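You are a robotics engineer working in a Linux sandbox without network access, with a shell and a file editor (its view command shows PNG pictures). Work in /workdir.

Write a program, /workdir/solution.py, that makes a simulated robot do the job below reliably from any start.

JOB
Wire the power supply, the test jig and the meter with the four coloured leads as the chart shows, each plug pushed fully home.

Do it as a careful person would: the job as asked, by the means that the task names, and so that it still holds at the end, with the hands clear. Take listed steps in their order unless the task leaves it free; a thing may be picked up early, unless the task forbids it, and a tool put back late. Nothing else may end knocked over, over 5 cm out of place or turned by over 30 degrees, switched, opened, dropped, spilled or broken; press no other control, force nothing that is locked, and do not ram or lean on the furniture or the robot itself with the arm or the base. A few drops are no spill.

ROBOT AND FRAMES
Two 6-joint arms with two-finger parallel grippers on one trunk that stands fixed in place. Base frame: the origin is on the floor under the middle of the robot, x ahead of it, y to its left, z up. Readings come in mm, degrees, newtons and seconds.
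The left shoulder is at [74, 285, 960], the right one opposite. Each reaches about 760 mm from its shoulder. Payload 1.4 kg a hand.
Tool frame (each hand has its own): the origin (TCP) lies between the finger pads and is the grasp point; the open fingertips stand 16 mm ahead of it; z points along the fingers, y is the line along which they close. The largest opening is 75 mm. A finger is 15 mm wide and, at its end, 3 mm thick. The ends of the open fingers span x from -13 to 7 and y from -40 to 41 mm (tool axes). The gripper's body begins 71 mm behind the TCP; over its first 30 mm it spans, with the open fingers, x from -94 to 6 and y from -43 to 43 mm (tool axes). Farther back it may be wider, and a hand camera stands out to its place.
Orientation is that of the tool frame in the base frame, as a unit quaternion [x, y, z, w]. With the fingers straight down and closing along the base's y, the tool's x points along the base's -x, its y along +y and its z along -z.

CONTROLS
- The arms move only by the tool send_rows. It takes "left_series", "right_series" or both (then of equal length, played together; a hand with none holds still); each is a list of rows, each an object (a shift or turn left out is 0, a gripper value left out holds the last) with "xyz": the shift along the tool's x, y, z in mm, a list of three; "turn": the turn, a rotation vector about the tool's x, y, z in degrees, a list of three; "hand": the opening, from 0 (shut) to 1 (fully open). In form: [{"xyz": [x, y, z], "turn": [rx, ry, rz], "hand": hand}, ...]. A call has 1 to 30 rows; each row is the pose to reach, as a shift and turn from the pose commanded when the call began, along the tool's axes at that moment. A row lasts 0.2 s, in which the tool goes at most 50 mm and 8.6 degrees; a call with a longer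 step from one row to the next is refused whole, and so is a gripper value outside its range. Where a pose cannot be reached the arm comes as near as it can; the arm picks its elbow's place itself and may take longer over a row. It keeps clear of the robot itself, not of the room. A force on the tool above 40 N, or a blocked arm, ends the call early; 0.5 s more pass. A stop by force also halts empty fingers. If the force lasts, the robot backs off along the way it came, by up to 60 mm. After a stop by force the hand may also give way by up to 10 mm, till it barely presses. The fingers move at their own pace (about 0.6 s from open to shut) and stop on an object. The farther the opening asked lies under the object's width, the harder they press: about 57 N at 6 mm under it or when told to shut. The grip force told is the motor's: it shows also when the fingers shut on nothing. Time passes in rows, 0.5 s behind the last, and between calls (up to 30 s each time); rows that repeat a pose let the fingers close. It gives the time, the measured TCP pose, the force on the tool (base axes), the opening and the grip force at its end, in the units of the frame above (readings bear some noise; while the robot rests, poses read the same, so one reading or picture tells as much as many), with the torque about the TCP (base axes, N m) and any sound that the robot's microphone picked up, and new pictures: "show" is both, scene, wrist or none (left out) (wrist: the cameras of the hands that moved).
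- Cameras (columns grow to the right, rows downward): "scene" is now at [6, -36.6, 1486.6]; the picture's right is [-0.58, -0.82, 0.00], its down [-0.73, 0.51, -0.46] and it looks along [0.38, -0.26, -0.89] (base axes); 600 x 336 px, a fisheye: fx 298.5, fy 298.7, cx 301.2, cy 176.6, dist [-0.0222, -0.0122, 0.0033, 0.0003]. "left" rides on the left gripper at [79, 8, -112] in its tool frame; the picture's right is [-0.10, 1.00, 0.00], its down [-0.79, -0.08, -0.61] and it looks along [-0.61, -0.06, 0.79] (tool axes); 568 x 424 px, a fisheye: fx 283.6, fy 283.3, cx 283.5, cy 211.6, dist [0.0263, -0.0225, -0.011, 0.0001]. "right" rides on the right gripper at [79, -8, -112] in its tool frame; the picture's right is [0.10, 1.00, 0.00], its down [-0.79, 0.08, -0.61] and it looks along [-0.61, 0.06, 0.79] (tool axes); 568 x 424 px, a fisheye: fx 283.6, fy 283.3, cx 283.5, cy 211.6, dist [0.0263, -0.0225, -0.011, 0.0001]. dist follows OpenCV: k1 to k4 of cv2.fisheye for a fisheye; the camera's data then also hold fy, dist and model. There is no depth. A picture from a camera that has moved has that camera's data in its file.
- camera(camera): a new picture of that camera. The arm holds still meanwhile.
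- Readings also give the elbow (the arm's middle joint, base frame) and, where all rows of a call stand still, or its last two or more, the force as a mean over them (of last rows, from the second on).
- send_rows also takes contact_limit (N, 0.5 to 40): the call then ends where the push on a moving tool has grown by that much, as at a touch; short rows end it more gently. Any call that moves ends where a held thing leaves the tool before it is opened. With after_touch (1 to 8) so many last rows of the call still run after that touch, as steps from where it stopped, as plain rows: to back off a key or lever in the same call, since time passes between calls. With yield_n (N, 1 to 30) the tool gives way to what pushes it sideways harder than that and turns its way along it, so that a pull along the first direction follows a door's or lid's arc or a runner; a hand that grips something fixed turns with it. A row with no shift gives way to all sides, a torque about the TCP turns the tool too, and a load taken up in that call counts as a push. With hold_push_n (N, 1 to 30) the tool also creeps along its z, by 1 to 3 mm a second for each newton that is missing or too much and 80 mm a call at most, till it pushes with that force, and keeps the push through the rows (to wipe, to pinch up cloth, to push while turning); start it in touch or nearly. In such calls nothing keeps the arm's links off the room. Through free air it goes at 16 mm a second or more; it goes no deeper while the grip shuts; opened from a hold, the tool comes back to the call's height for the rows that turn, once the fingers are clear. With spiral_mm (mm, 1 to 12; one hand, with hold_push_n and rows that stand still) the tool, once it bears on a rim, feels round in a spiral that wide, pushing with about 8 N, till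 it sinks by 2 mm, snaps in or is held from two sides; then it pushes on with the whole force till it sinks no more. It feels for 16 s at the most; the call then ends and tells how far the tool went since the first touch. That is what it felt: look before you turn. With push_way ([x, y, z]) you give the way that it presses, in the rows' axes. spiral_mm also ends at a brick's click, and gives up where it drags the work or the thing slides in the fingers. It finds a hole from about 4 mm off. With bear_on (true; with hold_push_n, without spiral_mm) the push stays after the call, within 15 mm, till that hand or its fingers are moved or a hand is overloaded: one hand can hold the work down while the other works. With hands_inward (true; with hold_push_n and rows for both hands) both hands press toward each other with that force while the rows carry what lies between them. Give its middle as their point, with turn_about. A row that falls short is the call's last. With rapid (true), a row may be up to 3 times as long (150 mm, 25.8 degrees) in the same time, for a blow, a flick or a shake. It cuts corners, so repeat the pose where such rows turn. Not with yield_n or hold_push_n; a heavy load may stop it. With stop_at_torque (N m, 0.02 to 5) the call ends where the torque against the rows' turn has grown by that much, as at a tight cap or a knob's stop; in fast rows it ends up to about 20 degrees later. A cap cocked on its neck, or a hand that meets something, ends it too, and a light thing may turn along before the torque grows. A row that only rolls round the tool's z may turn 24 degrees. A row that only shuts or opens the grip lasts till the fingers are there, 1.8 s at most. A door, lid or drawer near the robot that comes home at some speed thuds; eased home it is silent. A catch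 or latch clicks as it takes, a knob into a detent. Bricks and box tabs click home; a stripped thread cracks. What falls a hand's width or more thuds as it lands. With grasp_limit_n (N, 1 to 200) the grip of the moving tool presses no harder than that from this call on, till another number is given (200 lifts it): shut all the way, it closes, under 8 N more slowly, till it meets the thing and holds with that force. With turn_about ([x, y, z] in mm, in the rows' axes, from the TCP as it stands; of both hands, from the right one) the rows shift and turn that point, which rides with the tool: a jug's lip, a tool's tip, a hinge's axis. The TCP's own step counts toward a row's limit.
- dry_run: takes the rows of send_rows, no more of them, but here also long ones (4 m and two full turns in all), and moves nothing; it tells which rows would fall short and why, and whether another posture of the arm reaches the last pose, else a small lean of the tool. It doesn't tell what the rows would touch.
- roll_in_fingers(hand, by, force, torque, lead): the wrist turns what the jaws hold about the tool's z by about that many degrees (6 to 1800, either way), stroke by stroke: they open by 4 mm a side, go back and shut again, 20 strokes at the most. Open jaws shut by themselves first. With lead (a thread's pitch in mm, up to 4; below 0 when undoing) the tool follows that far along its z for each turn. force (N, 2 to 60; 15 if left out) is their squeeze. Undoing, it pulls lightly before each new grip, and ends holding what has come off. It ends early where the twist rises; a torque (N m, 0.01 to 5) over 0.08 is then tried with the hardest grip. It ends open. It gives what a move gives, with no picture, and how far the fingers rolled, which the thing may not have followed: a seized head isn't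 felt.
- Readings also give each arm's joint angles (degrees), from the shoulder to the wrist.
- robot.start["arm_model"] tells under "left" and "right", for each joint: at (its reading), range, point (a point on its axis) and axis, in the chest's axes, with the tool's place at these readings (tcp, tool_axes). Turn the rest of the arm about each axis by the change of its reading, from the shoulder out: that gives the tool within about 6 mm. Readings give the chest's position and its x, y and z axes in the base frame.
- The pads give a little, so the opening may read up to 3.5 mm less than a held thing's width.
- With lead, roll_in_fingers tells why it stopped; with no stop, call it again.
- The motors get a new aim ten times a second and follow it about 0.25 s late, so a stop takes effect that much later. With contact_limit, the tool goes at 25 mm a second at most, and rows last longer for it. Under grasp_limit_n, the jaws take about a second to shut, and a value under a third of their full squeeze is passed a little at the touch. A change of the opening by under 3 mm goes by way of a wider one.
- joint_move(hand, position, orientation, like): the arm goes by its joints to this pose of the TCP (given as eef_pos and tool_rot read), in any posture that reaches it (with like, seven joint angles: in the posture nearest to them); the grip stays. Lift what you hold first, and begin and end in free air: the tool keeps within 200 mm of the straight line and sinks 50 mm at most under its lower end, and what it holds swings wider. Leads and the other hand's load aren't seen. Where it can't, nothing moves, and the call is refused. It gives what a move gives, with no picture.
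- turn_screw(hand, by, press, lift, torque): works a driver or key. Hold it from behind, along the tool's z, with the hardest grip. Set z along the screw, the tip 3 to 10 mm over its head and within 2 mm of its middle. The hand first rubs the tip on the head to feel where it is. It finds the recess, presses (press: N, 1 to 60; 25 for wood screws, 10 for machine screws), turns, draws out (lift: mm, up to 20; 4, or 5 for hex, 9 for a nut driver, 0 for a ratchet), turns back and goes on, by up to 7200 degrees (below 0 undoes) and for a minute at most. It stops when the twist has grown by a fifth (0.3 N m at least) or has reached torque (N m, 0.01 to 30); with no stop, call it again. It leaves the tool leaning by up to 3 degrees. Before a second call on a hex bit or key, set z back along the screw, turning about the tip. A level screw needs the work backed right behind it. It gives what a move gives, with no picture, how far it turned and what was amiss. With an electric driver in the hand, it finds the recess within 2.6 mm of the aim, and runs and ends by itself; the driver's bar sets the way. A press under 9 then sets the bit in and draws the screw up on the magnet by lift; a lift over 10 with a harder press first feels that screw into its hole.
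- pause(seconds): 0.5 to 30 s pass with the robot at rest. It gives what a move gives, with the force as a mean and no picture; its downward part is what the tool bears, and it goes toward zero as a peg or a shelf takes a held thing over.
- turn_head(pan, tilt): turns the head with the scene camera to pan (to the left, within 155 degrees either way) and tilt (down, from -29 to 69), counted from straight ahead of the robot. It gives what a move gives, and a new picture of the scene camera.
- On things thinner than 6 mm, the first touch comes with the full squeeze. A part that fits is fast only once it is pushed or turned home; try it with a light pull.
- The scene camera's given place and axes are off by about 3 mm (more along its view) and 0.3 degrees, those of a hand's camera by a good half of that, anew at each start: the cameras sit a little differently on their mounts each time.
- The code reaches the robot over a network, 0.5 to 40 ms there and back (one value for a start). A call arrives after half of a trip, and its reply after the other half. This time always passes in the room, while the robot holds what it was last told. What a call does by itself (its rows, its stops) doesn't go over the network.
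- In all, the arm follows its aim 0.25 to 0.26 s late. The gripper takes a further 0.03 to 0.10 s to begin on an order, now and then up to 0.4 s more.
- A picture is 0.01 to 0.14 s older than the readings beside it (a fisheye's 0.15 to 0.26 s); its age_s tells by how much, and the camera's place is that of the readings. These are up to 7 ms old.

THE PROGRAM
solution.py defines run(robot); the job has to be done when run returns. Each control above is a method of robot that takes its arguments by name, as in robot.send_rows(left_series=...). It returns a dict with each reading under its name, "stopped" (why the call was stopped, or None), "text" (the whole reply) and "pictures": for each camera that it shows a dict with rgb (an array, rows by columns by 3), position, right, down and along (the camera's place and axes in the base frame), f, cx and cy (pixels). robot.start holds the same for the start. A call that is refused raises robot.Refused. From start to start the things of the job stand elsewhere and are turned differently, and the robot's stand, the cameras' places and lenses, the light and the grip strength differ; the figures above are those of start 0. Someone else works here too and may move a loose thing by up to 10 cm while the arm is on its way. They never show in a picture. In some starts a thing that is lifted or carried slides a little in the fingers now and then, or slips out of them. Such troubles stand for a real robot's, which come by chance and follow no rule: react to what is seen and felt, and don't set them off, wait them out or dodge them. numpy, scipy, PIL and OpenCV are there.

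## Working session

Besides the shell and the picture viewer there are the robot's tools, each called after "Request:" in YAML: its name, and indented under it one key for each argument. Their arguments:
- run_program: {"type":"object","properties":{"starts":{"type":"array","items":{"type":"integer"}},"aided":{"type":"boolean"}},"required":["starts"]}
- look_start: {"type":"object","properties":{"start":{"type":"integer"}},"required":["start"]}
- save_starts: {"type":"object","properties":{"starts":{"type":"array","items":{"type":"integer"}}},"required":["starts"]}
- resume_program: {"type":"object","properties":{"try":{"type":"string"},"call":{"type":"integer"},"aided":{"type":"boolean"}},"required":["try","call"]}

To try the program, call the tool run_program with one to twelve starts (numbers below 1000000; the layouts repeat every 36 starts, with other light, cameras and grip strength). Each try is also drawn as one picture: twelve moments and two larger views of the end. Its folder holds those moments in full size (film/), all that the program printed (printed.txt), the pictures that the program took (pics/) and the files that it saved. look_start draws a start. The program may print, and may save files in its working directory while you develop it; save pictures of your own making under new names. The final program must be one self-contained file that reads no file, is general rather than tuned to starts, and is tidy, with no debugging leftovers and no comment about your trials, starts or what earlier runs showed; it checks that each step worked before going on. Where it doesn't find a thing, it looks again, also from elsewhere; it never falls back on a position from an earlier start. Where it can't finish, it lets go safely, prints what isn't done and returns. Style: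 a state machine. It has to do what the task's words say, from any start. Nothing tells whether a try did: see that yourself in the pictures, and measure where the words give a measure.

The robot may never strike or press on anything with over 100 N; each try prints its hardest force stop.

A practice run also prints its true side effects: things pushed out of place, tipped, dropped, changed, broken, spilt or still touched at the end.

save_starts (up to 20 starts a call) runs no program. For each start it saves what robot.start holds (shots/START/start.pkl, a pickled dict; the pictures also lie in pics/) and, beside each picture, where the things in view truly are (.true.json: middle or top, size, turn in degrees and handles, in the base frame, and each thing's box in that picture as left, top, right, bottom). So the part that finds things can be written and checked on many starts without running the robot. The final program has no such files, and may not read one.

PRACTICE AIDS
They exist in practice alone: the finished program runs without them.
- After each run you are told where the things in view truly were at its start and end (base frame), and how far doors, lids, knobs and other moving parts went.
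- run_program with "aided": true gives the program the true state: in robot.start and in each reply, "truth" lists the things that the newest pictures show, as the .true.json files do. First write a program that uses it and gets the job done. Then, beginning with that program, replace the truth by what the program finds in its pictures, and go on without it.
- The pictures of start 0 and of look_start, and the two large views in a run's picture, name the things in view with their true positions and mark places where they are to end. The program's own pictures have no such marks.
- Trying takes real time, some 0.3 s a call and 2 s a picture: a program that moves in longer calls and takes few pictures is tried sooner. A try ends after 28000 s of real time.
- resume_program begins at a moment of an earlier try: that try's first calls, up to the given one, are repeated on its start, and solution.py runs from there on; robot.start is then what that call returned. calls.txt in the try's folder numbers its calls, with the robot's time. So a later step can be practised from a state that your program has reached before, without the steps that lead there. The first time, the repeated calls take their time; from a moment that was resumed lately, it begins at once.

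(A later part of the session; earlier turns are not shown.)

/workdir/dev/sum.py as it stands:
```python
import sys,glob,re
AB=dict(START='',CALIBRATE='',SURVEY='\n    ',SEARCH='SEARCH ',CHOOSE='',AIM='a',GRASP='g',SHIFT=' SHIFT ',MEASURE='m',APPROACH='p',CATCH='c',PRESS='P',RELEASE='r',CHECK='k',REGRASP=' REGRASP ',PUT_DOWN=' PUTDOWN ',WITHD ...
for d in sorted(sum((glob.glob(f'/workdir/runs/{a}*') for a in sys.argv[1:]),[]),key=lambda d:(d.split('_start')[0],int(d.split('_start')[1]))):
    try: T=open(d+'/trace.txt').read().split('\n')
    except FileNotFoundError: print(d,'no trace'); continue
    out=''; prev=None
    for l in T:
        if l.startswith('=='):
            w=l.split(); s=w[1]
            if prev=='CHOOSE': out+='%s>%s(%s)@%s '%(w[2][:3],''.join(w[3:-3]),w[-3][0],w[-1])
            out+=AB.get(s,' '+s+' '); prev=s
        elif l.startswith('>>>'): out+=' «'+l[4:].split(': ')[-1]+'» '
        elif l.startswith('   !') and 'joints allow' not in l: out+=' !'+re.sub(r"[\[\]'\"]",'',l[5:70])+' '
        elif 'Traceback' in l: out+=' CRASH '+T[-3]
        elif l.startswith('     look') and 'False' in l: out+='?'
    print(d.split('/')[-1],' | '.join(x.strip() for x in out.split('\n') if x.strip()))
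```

Request:
run_program:
  starts: [0,3,6]
  aided: true

```text
start 0: the program crashed; ended at 143 s after 74 calls; force stops 0; side effects: none; picture: runs/021_start0/film.png
truly, at the start (base frame, mm): black test lead middle [229.0, 21.0, 735.0]; black plug middle [291.0, 138.0, 746.0], turned -62.0 degrees; black plug middle [362.0, 6.0, 747.0], turned -62.0 degrees; red test lead middle [284.0, -103.0, 743.0]; red plug middle [404.0, -43.0, 746.0], turned -96.0 degrees; red plug middle [384.0, -192.0, 747.0], turned -98.0 degrees; blue test lead middle [352.0, -237.0, 743.0]; blue plug middle [420.0, -121.0, 746.0], turned -65.0 degrees; blue plug middle [486.0, -255.0, 746.0], turned -64.0 degrees; yellow test lead middle [319.0, -383.0, 743.0]; yellow plug middle [452.0, -362.0, 746.0], turned -115.0 degrees; yellow plug middle [389.0, -498.0, 746.0], turned -115.0 degrees; spool of purple wire middle [545.0, -560.0, 763.0], turned -90.0 degrees; spool of grey wire middle [545.0, -645.0, 763.0], turned -90.0 degrees
truly, at the end (base frame, mm): black test lead middle [260.0, 38.0, 742.0]; black plug middle [368.0, 139.0, 746.0], turned -71.0 degrees; black plug middle [362.0, 6.0, 747.0], turned -61.0 degrees; red test lead middle [361.0, -57.0, 754.0]; red plug middle [404.0, -42.0, 746.0], turned -108.0 degrees; red plug middle [523.0, -50.0, 785.0], turned -90.0 degrees; blue test lead middle [352.0, -236.0, 743.0]; blue plug middle [420.0, -121.0, 746.0], turned -65.0 degrees; blue plug middle [486.0, -255.0, 746.0], turned -64.0 degrees; yellow test lead middle [319.0, -383.0, 743.0]; yellow plug middle [452.0, -362.0, 746.0], turned -115.0 degrees; yellow plug middle [389.0, -498.0, 746.0], turned -115.0 degrees; carton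 of cable ties middle [545.0, 445.0, 760.0], turned -93.0 degrees; carton of crimps middle [545.0, 360.0, 760.0], turned -91.0 degrees
black plug for IN -: not reached
black plug for 0 V: not where it was seen
red plug for 24 V: not reached
Traceback (most recent call last):
  File "solution.py", line 1391, in run
    try: Job(robot).run()
         ~~~~~~~~~~~~~~^^
  File "solution.py", line 919, in run
    state = self.step(state)
  File "solution.py", line 1346, in _step2
    nxt=_step(self,state)
  File "solution.py", line 924, in step
    return getattr(self, state.name.lower())()
           ~~~~~~~~~~~~~~~~~~~~~~~~~~~~~~~~~^^
  File "solution.py", line 1274, in check
    gap = self.seat_gap(view, self.colour, self.socket)
  File "solution.py", line 1384, in _sg2
    keep=say; got=[]; say=lambda *a:got.append(a[-3]); g=_sg(self,v,c,s); say=keep; say('   gap',c,s,g if g is None else round(g,1),got,v.located); return g
                                                         ~~~^^^^^^^^^^^^
  File "solution.py", line 1009, in seat_gap
    fits = [fit_plug([view], colour, Pose(socket_at(socket) + (HOME - out) * EX), spread((3, 1, 0.5), (10, 2, 2)))
            ~~~~~~~~^^^^^^^^^^^^^^^^^^^^^^^^^^^^^^^^^^^^^^^^^^^^^^^^^^^^^^^^^^^^^^^^^^^^^^^^^^^^^^^^^^^^^^^^^^^^^^
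  File "solution.py", line 1363, in fit_plug
    Q,s=_fp(vs,c,P,*a,**k); d=P.inv()@Q
        ~~~^^^^^^^^^^^^^^^
  File "solution.py", line 382, in fit_plug
    points, tangents, outward = outline(pose.inv()(view.pose.p))
                                                   ^^^^^^^^^
AttributeError: 'NoneType' object has no attribute 'pose'

During handling of the above exception, another exception occurred:

Traceback (most recent call last):
  File "solution.py", line 1392, in run
    except Exception: say(_tb.format_exc()); raise
                      ~~~^^^^^^^^^^^^^^^^^^
  File "solution.py", line 1384, in <lambda>
    keep=say; got=[]; say=lambda *a:got.append(a[-3]); g=_sg(self,v,c,s); say=keep; say('   gap',c,s,g if g is None else round(g,1),got,v.located); return g
                                               ~^^^^
IndexError: tuple index out of range

start 3: the program crashed; ended at 234 s after 120 calls; force stops 0; side effects: none; picture: runs/021_start3/film.png
truly, at the start (base frame, mm): black test lead middle [368.0, 188.0, 744.0]; black plug middle [486.0, 254.0, 746.0], turned -95.0 degrees; black plug middle [473.0, 105.0, 746.0], turned -95.0 degrees; red test lead middle [324.0, 72.0, 743.0]; red plug middle [417.0, 169.0, 746.0], turned -78.0 degrees; red plug middle [449.0, 23.0, 746.0], turned -78.0 degrees; blue test lead middle [340.0, -121.0, 743.0]; blue plug middle [431.0, -23.0, 746.0], turned -77.0 degrees; blue plug middle [466.0, -169.0, 746.0], turned -77.0 degrees; yellow test lead middle [296.0, -306.0, 743.0]; yellow plug middle [382.0, -202.0, 746.0], turned -74.0 degrees; yellow plug middle [424.0, -346.0, 746.0], turned -74.0 degrees
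truly, at the end (base frame, mm): black test lead middle [358.0, 201.0, 744.0]; black plug middle [486.0, 254.0, 746.0], turned -95.0 degrees; black plug middle [453.0, 113.0, 746.0], turned -100.0 degrees; red test lead middle [339.0, 129.0, 743.0]; red plug middle [445.0, 219.0, 747.0], turned -88.0 degrees; red plug middle [451.0, 25.0, 746.0], turned -101.0 degrees; blue test lead middle [340.0, -121.0, 743.0]; blue plug middle [431.0, -23.0, 746.0], turned -77.0 degrees; blue plug middle [466.0, -169.0, 746.0], turned -77.0 degrees; yellow test lead middle [384.0, -106.0, 753.0]; yellow plug middle [523.0, 0.0, 785.0], turned -90.0 degrees; yellow plug middle [402.0, -289.0, 746.0], turned -149.0 degrees; carton of cable ties middle [545.0, 545.0, 760.0], turned -93.0 degrees; carton of crimps middle [545.0, 460.0, 760.0], turned -91.0 degrees
black plug for 0 V: not reached
black plug for IN -: not reached
red plug for 24 V: would not go home
red plug for 24 V: not reached
red plug for IN +: not reached
blue plug for COM: not reached
blue plug for C: not reached
Traceback (most recent call last):
  File "solution.py", line 1391, in run
    try: Job(robot).run()
         ~~~~~~~~~~~~~~^^
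  File "solution.py", line 919, in run
    state = self.step(state)
  File "solution.py", line 1346, in _step2
    nxt=_step(self,state)
  File "solution.py", line 924, in step
    return getattr(self, state.name.lower())()
           ~~~~~~~~~~~~~~~~~~~~~~~~~~~~~~~~~^^
  File "solution.py", line 1274, in check
    gap = self.seat_gap(view, self.colour, self.socket)
  File "solution.py", line 1384, in _sg2
    keep=say; got=[]; say=lambda *a:got.append(a[-3]); g=_sg(self,v,c,s); say=keep; say('   gap',c,s,g if g is None else round(g,1),got,v.located); return g
                                                         ~~~^^^^^^^^^^^^
  File "solution.py", line 1009, in seat_gap
    fits = [fit_plug([view], colour, Pose(socket_at(socket) + (HOME - out) * EX), spread((3, 1, 0.5), (10, 2, 2)))
            ~~~~~~~~^^^^^^^^^^^^^^^^^^^^^^^^^^^^^^^^^^^^^^^^^^^^^^^^^^^^^^^^^^^^^^^^^^^^^^^^^^^^^^^^^^^^^^^^^^^^^^
  File "solution.py", line 1363, in fit_plug
    Q,s=_fp(vs,c,P,*a,**k); d=P.inv()@Q
        ~~~^^^^^^^^^^^^^^^
  File "solution.py", line 382, in fit_plug
    points, tangents, outward = outline(pose.inv()(view.pose.p))
                                                   ^^^^^^^^^
AttributeError: 'NoneType' object has no attribute 'pose'

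During handling of the above exception, another exception occurred:

Traceback (most recent call last):
  File "solution.py", line 1392, in run
    except Exception: say(_tb.format_exc()); raise
                      ~~~^^^^^^^^^^^^^^^^^^
  File "solution.py", line 1384, in <lambda>
    keep=say; got=[]; say=lambda *a:got.append(a[-3]); g=_sg(self,v,c,s); say=keep; say('   gap',c,s,g if g is None else round(g,1),got,v.located); return g
                                               ~^^^^
IndexError: tuple index out of range

start 6: the program crashed; ended at 109 s after 52 calls; force stops 0; side effects: none; picture: runs/021_start6/film.png
truly, at the start (base frame, mm): black test lead middle [296.0, 296.0, 743.0]; black plug middle [430.0, 303.0, 746.0], turned -121.0 degrees; black plug middle [353.0, 174.0, 746.0], turned -121.0 degrees; red test lead middle [315.0, -60.0, 744.0]; red plug middle [416.0, 30.0, 746.0], turned -82.0 degrees; red plug middle [435.0, -119.0, 746.0], turned -83.0 degrees; blue test lead middle [242.0, -118.0, 743.0]; blue plug middle [368.0, -74.0, 746.0], turned -106.0 degrees; blue plug middle [330.0, -220.0, 747.0], turned -104.0 degrees; yellow test lead middle [287.0, -263.0, 743.0]; yellow plug middle [417.0, -227.0, 746.0], turned -108.0 degrees; yellow plug middle [370.0, -369.0, 746.0], turned -108.0 degrees
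truly, at the end (base frame, mm): black test lead middle [352.0, 149.0, 752.0]; black plug middle [428.0, 293.0, 746.0], turned -61.0 degrees; black plug middle [473.0, 50.0, 785.0], turned -90.0 degrees; red test lead middle [315.0, -60.0, 744.0]; red plug middle [416.0, 30.0, 746.0], turned -82.0 degrees; red plug middle [435.0, -119.0, 746.0], turned -83.0 degrees; blue test lead middle [242.0, -118.0, 743.0]; blue plug middle [368.0, -74.0, 746.0], turned -106.0 degrees; blue plug middle [330.0, -220.0, 747.0], turned -104.0 degrees; yellow test lead middle [287.0, -263.0, 743.0]; yellow plug middle [417.0, -227.0, 746.0], turned -108.0 degrees; yellow plug middle [370.0, -369.0, 746.0], turned -108.0 degrees; spool of purple wire middle [495.0, -510.0, 763.0], turned -90.0 degrees; carton of crimps middle [495.0, 410.0, 760.0], turned -91.0 degrees; spool of grey wire middle [495.0, -595.0, 763.0], turned -90.0 degrees; carton of ferrules middle [580.0, 410.0, 770.0], turned -87.0 degrees
Traceback (most recent call last):
  File "solution.py", line 1391, in run
    try: Job(robot).run()
         ~~~~~~~~~~~~~~^^
  File "solution.py", line 919, in run
    state = self.step(state)
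  File "solution.py", line 1346, in _step2
    nxt=_step(self,state)
  File "solution.py", line 924, in step
    return getattr(self, state.name.lower())()
           ~~~~~~~~~~~~~~~~~~~~~~~~~~~~~~~~~^^
  File "solution.py", line 1274, in check
    gap = self.seat_gap(view, self.colour, self.socket)
  File "solution.py", line 1384, in _sg2
    keep=say; got=[]; say=lambda *a:got.append(a[-3]); g=_sg(self,v,c,s); say=keep; say('   gap',c,s,g if g is None else round(g,1),got,v.located); return g
                                                         ~~~^^^^^^^^^^^^
  File "solution.py", line 1009, in seat_gap
    fits = [fit_plug([view], colour, Pose(socket_at(socket) + (HOME - out) * EX), spread((3, 1, 0.5), (10, 2, 2)))
            ~~~~~~~~^^^^^^^^^^^^^^^^^^^^^^^^^^^^^^^^^^^^^^^^^^^^^^^^^^^^^^^^^^^^^^^^^^^^^^^^^^^^^^^^^^^^^^^^^^^^^^
  File "solution.py", line 1363, in fit_plug
    Q,s=_fp(vs,c,P,*a,**k); d=P.inv()@Q
        ~~~^^^^^^^^^^^^^^^
  File "solution.py", line 382, in fit_plug
    points, tangents, outward = outline(pose.inv()(view.pose.p))
                                                   ^^^^^^^^^
AttributeError: 'NoneType' object has no attribute 'pose'

During handling of the above exception, another exception occurred:

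Traceback (most recent call last):
  File "solution.py", line 1392, in run
    except Exception: say(_tb.format_exc()); raise
                      ~~~^^^^^^^^^^^^^^^^^^
  File "solution.py", line 1384, in <lambda>
    keep=say; got=[]; say=lambda *a:got.append(a[-3]); g=_sg(self,v,c,s); say=keep; say('   gap',c,s,g if g is None else round(g,1),got,v.located); return g
                                               ~^^^^
IndexError: tuple index out of range
```

```bash
cd /workdir && python3 dev/sum.py 021; for r in runs/021*; do grep -E "^   (gap|clutter|lower|shifted)" $r/trace.txt | tr -d "'" | sed 's/share //g; s/^ *//' | paste -sd'|' | cut -c1-2600; done
```

```text
021_start0 bla>IN-(l)@21 a «not reached» | bla>0V(l)@22 a SHIFT a «not where it was seen» | red>24V(l)@44 a «not reached» | red>IN+(r)@45 agmppcPrk
021_start3 bla>0V(l)@21 a «not reached» | bla>IN-(l)@22 a «not reached» | red>24V(l)@23 agmppppcPW «would not go home»  PUTDOWN | red>24V(l)@73 a «not reached» | red>IN+(l)@74 a «not reached» | blu>COM(r)@75 a «not reached» | blu>C(r)@76 a «not reached» | yel>A(r)@77 a SHIFT agmppcPrk
021_start6 bla>IN-(l)@21 agmppcPrk
clutter 0 roll None|lower True 1 [-1.6 0.4 1.7]|shifted to [-160 244 20]|clutter 12 roll None|clutter 0 roll 0|lower True 1 [0.3 -0.5 -1.2]
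clutter 0 roll -42|lower True 3 [-0.5 -0.1 0.8]|clutter 216 roll -42|lower True 1 [0.1 0.7 -1.1]|shifted to [-155 -224 16]|clutter 0 roll 0|lower True 1 [1.8 -0.3 -0.2]
clutter 0 roll 0|lower True 3 [1.2 -0.0 -0.5]
```

```bash
cd /workdir && ls && wc -l src/*.py dev/*.py && cat src/50_job.py
```

```text
__pycache__
dev
pics
runs
shots
solution.py
src
start0
v
   178 src/10_geometry.py
   142 src/20_fronts.py
   154 src/30_plugs.py
    59 src/35_held.py
   320 src/40_arm.py
   451 src/50_job.py
     7 dev/a10.py
     8 dev/a11.py
    11 dev/a12.py
     5 dev/a14.py
     9 dev/a15.py
    12 dev/a16.py
     8 dev/a17.py
     8 dev/a7.py
    12 dev/a8.py
    18 dev/a9.py
    27 dev/an1.py
    17 dev/an2.py
    29 dev/an3.py
    19 dev/an4.py
    20 dev/an5.py
    22 dev/an6.py
    64 dev/ba.py
    40 dev/base.py
    23 dev/cam.py
    18 dev/e1.py
    27 dev/e10.py
    39 dev/e11.py
    20 dev/e12.py
     8 dev/e2.py
    17 dev/e3.py
    28 dev/e4.py
    26 dev/e5.py
    44 dev/e6.py
    40 dev/e7.py
    24 dev/e8.py
    12 dev/e9.py
     6 dev/fr.py
    12 dev/fr2.py
    22 dev/fr3.py
    17 dev/fr4.py
    22 dev/fr5.py
    27 dev/hook.py
    28 dev/kin.py
    44 dev/lib.py
    62 dev/loc0.py
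    14 dev/mont.py
    18 dev/pick.py
    13 dev/plot.py
    25 dev/reach.py
    14 dev/show.py
     6 dev/side.py
     8 dev/stops.py
    16 dev/sum.py
    19 dev/t_find.py
    62 dev/trace.py
  2401 total
# --------------------------------------------------------------------------- the job

WIRING = {"black": ("0 V", "IN -"), "red": ("24 V", "IN +"), "blue": ("C", "COM"), "yellow": ("A", "VOLT")}
UNDER_KNOBS = ("24 V", "COM")
HOME = -2.0           # where the front of a plug's body stands when the plug is home
LEAD_SPAN = 270.0     # how far a plug may be set down from the socket that holds its twin
GRIP = Pose((-BODY_LENGTH - 1.5, 0.0, 10.8), tool_axes(0.0, math.radians(48)))    # the tool in the plug's frame
PINCH_PLACES = ((-13.0, HALF_WIDTH), (-6.0, HALF_WIDTH), (-20.0, HALF_WIDTH),     # along the plug, and its half width
                (-36.0, 3.5), (-47.0, 2.5), (-58.0, 2.5), (10.0, 2.0))
PINCH_AXES = [(heading, math.radians(lean)) for lean in (10, -12, 28) for heading in (0.0, math.pi)]
BESIDE_PLUG, AROUND_PLUG = lanes(-44, 14, 9.5, 14.5), lanes(-52, 20, 0.5, 22)
HAND = np.array([(x, side * y, z) for side in (-1, 1) for x, y, z in (
    (7, 15, 16), (-13, 15, 10), (-35, 22, -14), (-58, 30, -38), (-94, 43, -71), (-94, 43, -101), (-45, 43, -71),
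    (6, 43, -71), (50, 28, -100), (100, 32, -100), (100, 32, -135), (-35, 35, -210), (35, 35, -210))], float)
SIDESTEPS = (0.0, 0.0, 0.0, 0.8, -0.8, 0.0, 1.5, -1.5)


def socket_at(name):
    return np.array([0.0, SOCKET_Y[name], SOCKET_HEIGHT])


def raised(pose, height):
    return pose.shifted(height * EZ)


def overhead(x, y):
    """The tool's pose from which its camera looks steeply down on a point of the bench."""
    return Pose((min(x + 18.0, -5.0), y, 150.0), tool_axes(0.0, math.radians(-10)))


def pinch_at(along, heading, lean):
    """A steep grip with the fingertips at the bench, in the plug's frame."""
    return Pose((along, 0.0, 7 * abs(math.sin(lean)) - HALF_WIDTH), tool_axes(heading, lean)) @ Pose(-16 * EZ)


def keeps_clear(pose):
    """Whether a hand at this pose stays off the instruments and the things beside them."""
    x, y, z = pose(HAND).T
    beside = np.abs(y) > 400
    return not ((x > np.where(beside, -35, -20)) & (z < np.where(beside, 75, 135))).any()


class State(enum.Enum):
    (START, CALIBRATE, SURVEY, SEARCH, CHOOSE, AIM, SHIFT, GRASP, MEASURE, APPROACH, CATCH, PRESS, WITHDRAW, PUT_DOWN,
     RELEASE, CHECK, REGRASP, INSPECT, FINISH, DONE) = range(20)


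class Job:
    """Wires one plug at a time. Each state is a method that does its step, checks it and names the next state."""

    def __init__(self, robot):
        self.link = Link(robot)
        self.bench = None
        self.parked = set()
        self.seated = set()
        self.loose = {}
        self.setbacks = []
        self.rounds = collections.Counter()    # visits of each state in all
        self.tries = collections.Counter()     # and for the plug in hand
        self.colour = self.socket = self.arm = self.plug = self.view = self.mouth = self.held = None
        self.allowance = self.seen = np.zeros(3)

    def run(self):
        state = State.START
        while state is not State.DONE:
            state = self.step(state)

    def step(self, state):
        self.rounds[state] += 1
        self.tries[state] += 1
        return getattr(self, state.name.lower())()

    # ---- helpers

    def open_sockets(self, colour):
        return [name for name in WIRING[colour] if name not in self.seated]

    def setback(self, why):
        print(f"{self.colour} plug for {self.socket}: {why}")
        self.setbacks.append((self.colour, self.plug(BODY_CENTRE)))

    def setbacks_at(self, colour, plug):
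        return sum(other == colour and np.linalg.norm(place - plug(BODY_CENTRE)) < 30 for other, place in self.setbacks)

    def arms_by_side(self, point):
        return sorted(self.link.arms, key=lambda arm: -arm.sign * self.bench(point)[1])

    def park(self, arms):
        for arm in arms:
            if arm not in self.parked:
                rest = arm.bench.inv() @ Pose((200.0, arm.sign * 520.0, 1000.0), tool_axes(arm.sign * 0.8, 0.0))
                climb = rest.p[2] - 110 - arm.pose.p[2]
                if climb > 10:
                    arm.go(raised(arm.pose, climb))
                arm.go(rest, speed=200)
                arm.recover()
                self.parked.add(arm)

    def travel(self, arm, pose, **options):
        """Takes an empty hand to a pose by way of the free air above it; the other arm makes room."""
        self.park(other for other in self.link.arms if other is not arm)
        way = [raised(end, 110 - end.p[2]) for end in (arm.pose, pose) if end.p[2] < 70]
        self.parked.discard(arm)
        done = arm.go(*way, pose, speed=180, **options)
        arm.recover()
        return done

    def look_down(self, point, arms):
        """A picture from above a point, by the first of these arms that gets there."""
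        for arm in arms:
            for forward in (0.0, 30.0, 60.0):
                pose = overhead(point[0] + forward, point[1])
                if arm.reaches([pose]) and self.travel(arm, pose, opening=26):
                    return arm, arm.look()
        return None, None

    def head_view(self, pan=0.0, tilt=55.0):
        return View(self.link.call("turn_head", pan=pan, tilt=tilt)["pictures"]["scene"])

    def plugs_in(self, view, colour, least):
        return [plug for score, plug in find_plugs(view, colour, self.bench) if score > least]

    def mouth_for(self, arm):
        """The socket's frame as this arm serves it, rolled to keep the hand off a knob, or None if it cannot."""
        outward = np.sign(arm.sign * 285.0 - self.bench(socket_at(self.socket))[1] + 0.1)
        for roll in (-42 * outward, 42 * outward) if self.socket in UNDER_KNOBS else (0,):
            mouth = Pose(socket_at(self.socket), rot(math.radians(roll) * EX))
            if arm.reaches([mouth @ GRIP.shifted((-70.0, 0.0, 50.0)), mouth @ GRIP.shifted(20 * EX)]):
                return mouth
        return None

    def can_take(self, arm, plug, spare=4.0):
        poses = [raised(plug @ GRIP, height) for height in (90, 45, 0)]
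        return all(map(keeps_clear, poses)) and arm.reaches(poses, spare)

    def clutter(self, leads, pose, points):
        """How many of these points about a plug's pose are under some lead in the last picture from above."""
        return sample(leads, self.view.project(pose(points))).sum()

    def holding(self):
        return abs(self.arm.told("opening") - 2 * HALF_WIDTH) < 1.5

    def poised(self, tip):
        """The tool's pose that puts the held pin's tip at this place in the socket's frame."""
        return self.mouth @ Pose(np.asarray(tip) - PIN_TIP) @ self.held.inv()

    def tip(self, tool):
        """Where the held pin's tip is in the socket's frame."""
        return (self.mouth.inv() @ tool @ self.held)(PIN_TIP)

    def lean_on(self, force, advance):
        return self.arm.press(self.held(PIN_TIP), force, advance, self.poised(np.zeros(3)).R)

    def seat_gap(self, view, colour, socket):
        """How far a plug stands out from its home in a socket, or None where the socket shows no such plug."""
        fits = [fit_plug([view], colour, Pose(socket_at(socket) + (HOME - out) * EX), spread((3, 1, 0.5), (10, 2, 2)))
                for out in (0, 4, 8, 12)]
        pose, share = max(fits, key=lambda fit: fit[1])
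        return HOME - pose.p[0] if share > 0.35 else None

    # ---- states: getting the bearings

    def start(self):
        self.park(self.link.arms)
        for pan, tilt in ((0, 55), (0, 47), (12, 58), (-12, 58), (0, 64)):
            self.bench = locate_bench(self.head_view(pan, tilt))
            if self.bench is not None:
                for arm in self.link.arms:
                    arm.bench = self.bench
                return State.CALIBRATE
        print("The instruments were not found.")
        return State.FINISH

    def calibrate(self):
        for arm in self.link.arms:
            fixes = 0
            for x, y, z, heading, lean in ((-150, 200, 130, 0, 30), (-110, 130, 90, 12, 45), (-120, 190, 80, -12, 45),
                                           (-140, 100, 140, 0, 30), (-130, 260, 110, -10, 35), (-130, 60, 90, 0, 40)):
                axes = tool_axes(math.radians(arm.sign * heading), math.radians(lean))
                self.travel(arm, Pose((x, arm.sign * y, z), axes))
                fixes += arm.look().located
                if fixes == 3:
                    break
            if fixes == 0:
                print(f"The {arm.side} hand's camera does not find the instruments.")
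                return State.FINISH
        return State.SURVEY

    def survey(self):
        colours = [colour for colour in WIRING if self.open_sockets(colour)]
        if not colours:
            return State.INSPECT
        if self.rounds[State.SURVEY] > 30:
            return State.FINISH
        self.park(self.link.arms)
        view = self.head_view()
        view.pose = self.bench.inv() @ view.told
        self.loose = {}
        for colour in colours:
            plugs = [plug for plug in self.plugs_in(view, colour, 0.28) if self.setbacks_at(colour, plug) < 4]
            self.loose[colour] = plugs[:len(self.open_sockets(colour))]
        return State.CHOOSE if any(self.loose.values()) else State.SEARCH

    def search(self):
        if self.rounds[State.SEARCH] > 4:
            return State.FINISH
        colours = [colour for colour in WIRING if self.open_sockets(colour)]
        middle = np.mean([SOCKET_Y[name] for colour in colours for name in WIRING[colour]])
        places = [np.array([x, y, 0.0]) for x in (-60, -150, -240) for y in (-480, -290, -100, 100, 290, 480)]
        for place in sorted(places, key=lambda place: abs(place[1] - middle)):
            _, view = self.look_down(place, self.arms_by_side(place))
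            if view is not None:
                self.loose = {colour: self.plugs_in(view, colour, 0.42)[:1] for colour in colours}
                if any(self.loose.values()):
                    return State.CHOOSE
        return State.SURVEY

    def choose(self):
        options = []
        for colour, plugs in self.loose.items():
            sockets = self.open_sockets(colour)
            plugs = sorted(plugs, key=lambda plug: -plug.p[1])
            if len(plugs) == 1:
                sockets = sorted(sockets, key=lambda name: abs(SOCKET_Y[name] - plugs[0].p[1]))
            for plug, socket in zip(plugs, sockets):
                span = max((np.linalg.norm(twin.p - socket_at(socket)) for twin in plugs if twin is not plug), default=0)
                cost = list(WIRING).index(colour) - span / 1000 - 5 * (len(sockets) == 1)
                options.append((cost + 4 * self.setbacks_at(colour, plug), colour, socket, plug))
        _, self.colour, self.socket, self.plug = min(options, key=lambda option: option[0])
        self.arm = self.arms_by_side((self.plug.p + socket_at(self.socket)) / 2)[0]
        self.tries.clear()
        return State.AIM

    # ---- states: taking a plug

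    def aim(self):
        centre = self.plug(BODY_CENTRE)
        arms = sorted(self.link.arms, key=lambda arm: arm is not self.arm)
        arm, self.view = self.look_down(centre, arms) if self.tries[State.AIM] <= 8 else (None, None)
        if arm is None:
            self.setback("not reached")
            return State.SURVEY
        plugs = [plug for plug in self.plugs_in(self.view, self.colour, 0.33)
                 if np.linalg.norm(plug(BODY_CENTRE) - centre) < 70]
        if not plugs:
            self.setback("not where it was seen")
            return State.SURVEY
        plug, _ = fit_plug([self.view], self.colour, plugs[0], spread((3, 3, 0.7), (3, 3, 6)))
        self.plug = lying(*plug.p[:2], heading_of(plug))
        if np.linalg.norm(self.plug(BODY_CENTRE) - centre) > 30:
            return State.AIM
        covered = self.clutter(lead_map(self.view), self.plug, BESIDE_PLUG) > 14
        if covered and self.tries[State.SHIFT] < 3:
            return State.SHIFT
        for self.arm in arms:
            self.mouth = self.mouth_for(self.arm)
            if self.mouth is not None and self.can_take(self.arm, self.plug):
                return State.GRASP if self.arm is arm or self.tries[State.AIM] > 5 else State.AIM
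        self.arm = arm
        return State.SHIFT

    def shifts(self):
        """Ways to bring the plug to a better place, the best first: where to pinch it, how high to lift, where to."""
        plug, leads, others = self.plug, lead_map(self.view), lead_map(self.view, self.colour)
        covered = self.clutter(leads, plug, BESIDE_PLUG) > 14
        if covered:
            spots = [plug @ Pose((x, y, 0.0)) for x in (-65, -45, -20, 0, 20, 45, 65) for y in (-40, -20, 0, 20, 40)]
        else:
            spots = [lying(x, y, heading) for x in (-60, -85, -110, -135, -160)
                     for y in plug.p[1] + np.arange(-150, 151, 30) for heading in np.radians(np.arange(-80, 81, 20))]
        anchors = [socket_at(name) for name in WIRING[self.colour] if name in self.seated]
        limit = max([LEAD_SPAN] + [np.linalg.norm(plug.p - anchor) + 20 for anchor in anchors])
        options = []
        for spot in spots:
            if all(np.linalg.norm(spot.p - anchor) < limit for anchor in anchors) and \
                    on_bench(spot([[25, 0, 0], [-60, 0, 0]]), self.bench).all():
                step = plug.step_to(spot)
                cost = self.clutter(others, spot, AROUND_PLUG) + 0.2 * np.linalg.norm(step[:2]) + 15 * abs(step[5])
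                cost += 8 * abs(heading_of(spot)) + 0.5 * max(360 - self.bench(spot.p)[0], 0)
                for along, half in PINCH_PLACES:
                    fingers = lanes(along - 10, along + 10, half + 3, half + 11)
                    risk = 3 * self.clutter(leads, plug, fingers) + 12 * (half < HALF_WIDTH) + 0.1 * abs(along + 13)
                    if covered:
                        risk += sum(self.clutter(others, plug.moved(share * step), fingers) for share in (0.3, 0.6, 1))
                    options.append((cost + risk, along, half, spot))
        return covered, [option[1:] for option in sorted(options, key=lambda option: option[0])]

    def shift(self):
        covered, options = self.shifts()
        lift = 2.0 if covered else 45.0
        takers = [arm for arm in self.link.arms if self.mouth_for(arm) is not None]
        takeable = functools.cache(lambda spot: covered or any(self.can_take(arm, spot, 9.0) for arm in takers))
        pinchable = functools.cache(lambda arm, along, axes: keeps_clear(self.plug @ pinch_at(along, *axes)) and
                                    arm.reaches([raised(self.plug @ pinch_at(along, *axes), up) for up in (70, 0)]))
        arms = sorted(self.link.arms, key=lambda arm: arm is not self.arm)
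        for (along, half, spot), arm, axes in itertools.product(options, arms, PINCH_AXES):
            begin, end = self.plug @ pinch_at(along, *axes), spot @ pinch_at(along, *axes)
            if keeps_clear(end) and takeable(spot) and pinchable(arm, along, axes) and \
                    arm.reaches([raised(begin, lift), raised(end, lift), end]):
                break
        else:
            self.setback("out of reach")
            return State.SURVEY
        self.travel(arm, raised(begin, 18), opening=2 * half + 12)
        arm.lower_to(begin)
        arm.grip(0, rows=6)
        if arm.told("opening") > 1.0:
            arm.go(raised(begin, lift), raised(end, lift), raised(end, 1.0), speed=70, free=False)
            self.plug = spot
        arm.grip(2 * half + 12)
        arm.go(raised(arm.pose, 60), speed=80, free=False)
        return State.AIM

    def grasp(self):
        arm = self.arm
        grip, opening = Pose(-(arm.middle or 0.0) * EY) @ GRIP, 27 if arm.middle is None else 21
        self.travel(arm, raised(self.plug @ grip, 18), opening=opening)
        plug, share = fit_plug([arm.look()], self.colour, self.plug, spread((1.0, 3, 2), (2, 2, 3)), (7, 4, 2))
        if share < 0.4:
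            return State.AIM
        self.plug = lying(*plug.p[:2], heading_of(plug))
        arm.lower_to(raised(self.plug @ grip, np.clip(plug.p[2] - HALF_WIDTH, -1.5, 2.5)))
        arm.grip(0, rows=6)
        x, _, z = (GRIP @ arm.pose.inv() @ plug).p
        if not self.holding() or abs(x) > 7 or z < -7:
            self.setback("not caught well")
            arm.grip(opening)
            arm.go(raised(arm.pose, 60), speed=80, free=False)
            return State.AIM if self.tries[State.GRASP] < 2 else State.SURVEY
        self.held = GRIP.inv() @ Pose((x, arm.middle or 0.0, z))
        arm.go(raised(arm.pose, 60), speed=60, free=False)
        return State.MEASURE

    # ---- states: plugging it in

    def measure(self):
        arm = self.arm
        nose_down = Pose(socket_at(self.socket) + (-100.0, 0.0, 8.0), rot(math.radians(28) * EY))
        stand = nose_down @ Pose(-PIN_TIP) @ self.held.inv()
        if not (self.holding() and arm.go(raised(stand, 15), stand, speed=100) and self.holding()):
            self.setback("slipped")
            return State.PUT_DOWN
        view = arm.look()
        pose, clarity, _ = fit_held(view, self.colour, view.tool @ self.held, np.array([1.5, 1.5, 3.5]))
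        self.held = view.tool.inv() @ pose
        arm.middle = self.held.p[1]
        arm.go(self.poised((-35.0, 0.0, 1.5)), speed=80)
        arm.look()
        self.allowance = np.zeros(3)
        return State.APPROACH

    def approach(self):
        arm = self.arm
        if self.tries[State.APPROACH] > 20:
            self.setback("the hole was not found")
            return State.PUT_DOWN
        aim = np.array([-4.5, SIDESTEPS[self.tries[State.CATCH] % len(SIDESTEPS)], 1.5])
        done = arm.go(self.poised(aim + self.allowance - 11 * EX), speed=30, free=False)
        if not (done and arm.go(self.poised(aim + self.allowance), speed=15) and self.holding()):
            self.setback("slipped")
            return State.PUT_DOWN
        self.seen = self.tip(arm.look().tool)
        miss = self.seen - aim
        if abs(miss[1]) < 0.8 and abs(miss[2]) < 1.6:
            return State.CATCH
        self.allowance = np.clip(self.allowance - 0.5 * miss, -3, 3)
        return State.APPROACH

    def catch(self):
        arm = self.arm
        arm.go(self.poised((6.0, *(self.seen + self.allowance)[1:])), speed=10, free=False)
        if self.holding() and self.tip(arm.pose)[2] > -2.2:
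            return State.PRESS
        return State.WITHDRAW

    def press(self):
        self.link.sounds = ""
        for force in (3, 6, 8, 10, 12, 14, 16, 18, 20, 22):
            pushed = self.lean_on(force, 2.0)
            tip = self.tip(self.arm.pose)
            if "snap" in self.link.sounds or not pushed or tip[2] < -3.5 or (force >= 10 and tip[0] < 6):
                break
        self.lean_on(0.0, 0.0)
        return State.RELEASE if "snap" in self.link.sounds else State.WITHDRAW

    def withdraw(self):
        arm = self.arm
        deep = self.tip(arm.pose)[0] > 7
        for force in range(-3, -19, -3):
            if not self.holding() or self.tip(arm.pose)[0] < 5:
                break
            self.lean_on(force, -2.0)
        if not self.holding():
            return State.RELEASE
        if self.tip(arm.pose)[0] > 7:
            return State.RELEASE
        arm.go(self.poised((-30.0, 0.0, 1.5)), speed=30, free=False)
        if deep or self.tries[State.CATCH] >= len(SIDESTEPS):
            self.setback("would not go home")
            return State.PUT_DOWN
        return State.APPROACH if self.tries[State.CATCH] % 2 else State.MEASURE

    def put_down(self):
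        arm = self.arm
        if arm.told("opening") > 2:
            x, y, _ = (arm.pose @ self.held).p
            spot = lying(min(x, -80.0), y, 0.0) @ self.held.inv()
            arm.go(raised(spot, SOCKET_HEIGHT), raised(spot, 1.5), speed=60, free=False)
        arm.grip(28)
        arm.go(arm.pose.shifted((-10.0, 0.0, 70.0)), speed=80, free=False)
        return State.SURVEY

    def release(self):
        arm = self.arm
        arm.grip(28)
        arm.go(*(arm.pose.shifted(self.mouth.R @ way) for way in ((-20, 0, 14), (-35, 0, 70))), speed=60, free=False)
        return State.CHECK

    def check(self):
        _, view = self.look_down(socket_at(self.socket) - 30 * EX, [self.arm])
        gap = self.seat_gap(view, self.colour, self.socket)
        if gap is None:
            self.setback("not in its socket")
        elif gap > 2.5:
            self.setback("not home")
        self.seated.add(self.socket)
        return State.SURVEY

    def regrasp(self):
        return State.SURVEY

    def inspect(self):
        for y in (248, 75, -50, -275):
            place = np.array([-30.0, y, 0.0])
            _, view = self.look_down(place, self.arms_by_side(place))
            for colour, sockets in WIRING.items():
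                for socket in sockets:
                    if abs(SOCKET_Y[socket] - y) < 60:
                        self.seat_gap(view, colour, socket)
        return State.FINISH

    def finish(self):
        self.park(self.link.arms)
        for colour in WIRING:
            for socket in self.open_sockets(colour):
                print(f"Not done: the {colour} lead is not home in {socket}.")
        return State.DONE


def run(robot):
    Job(robot).run()
```

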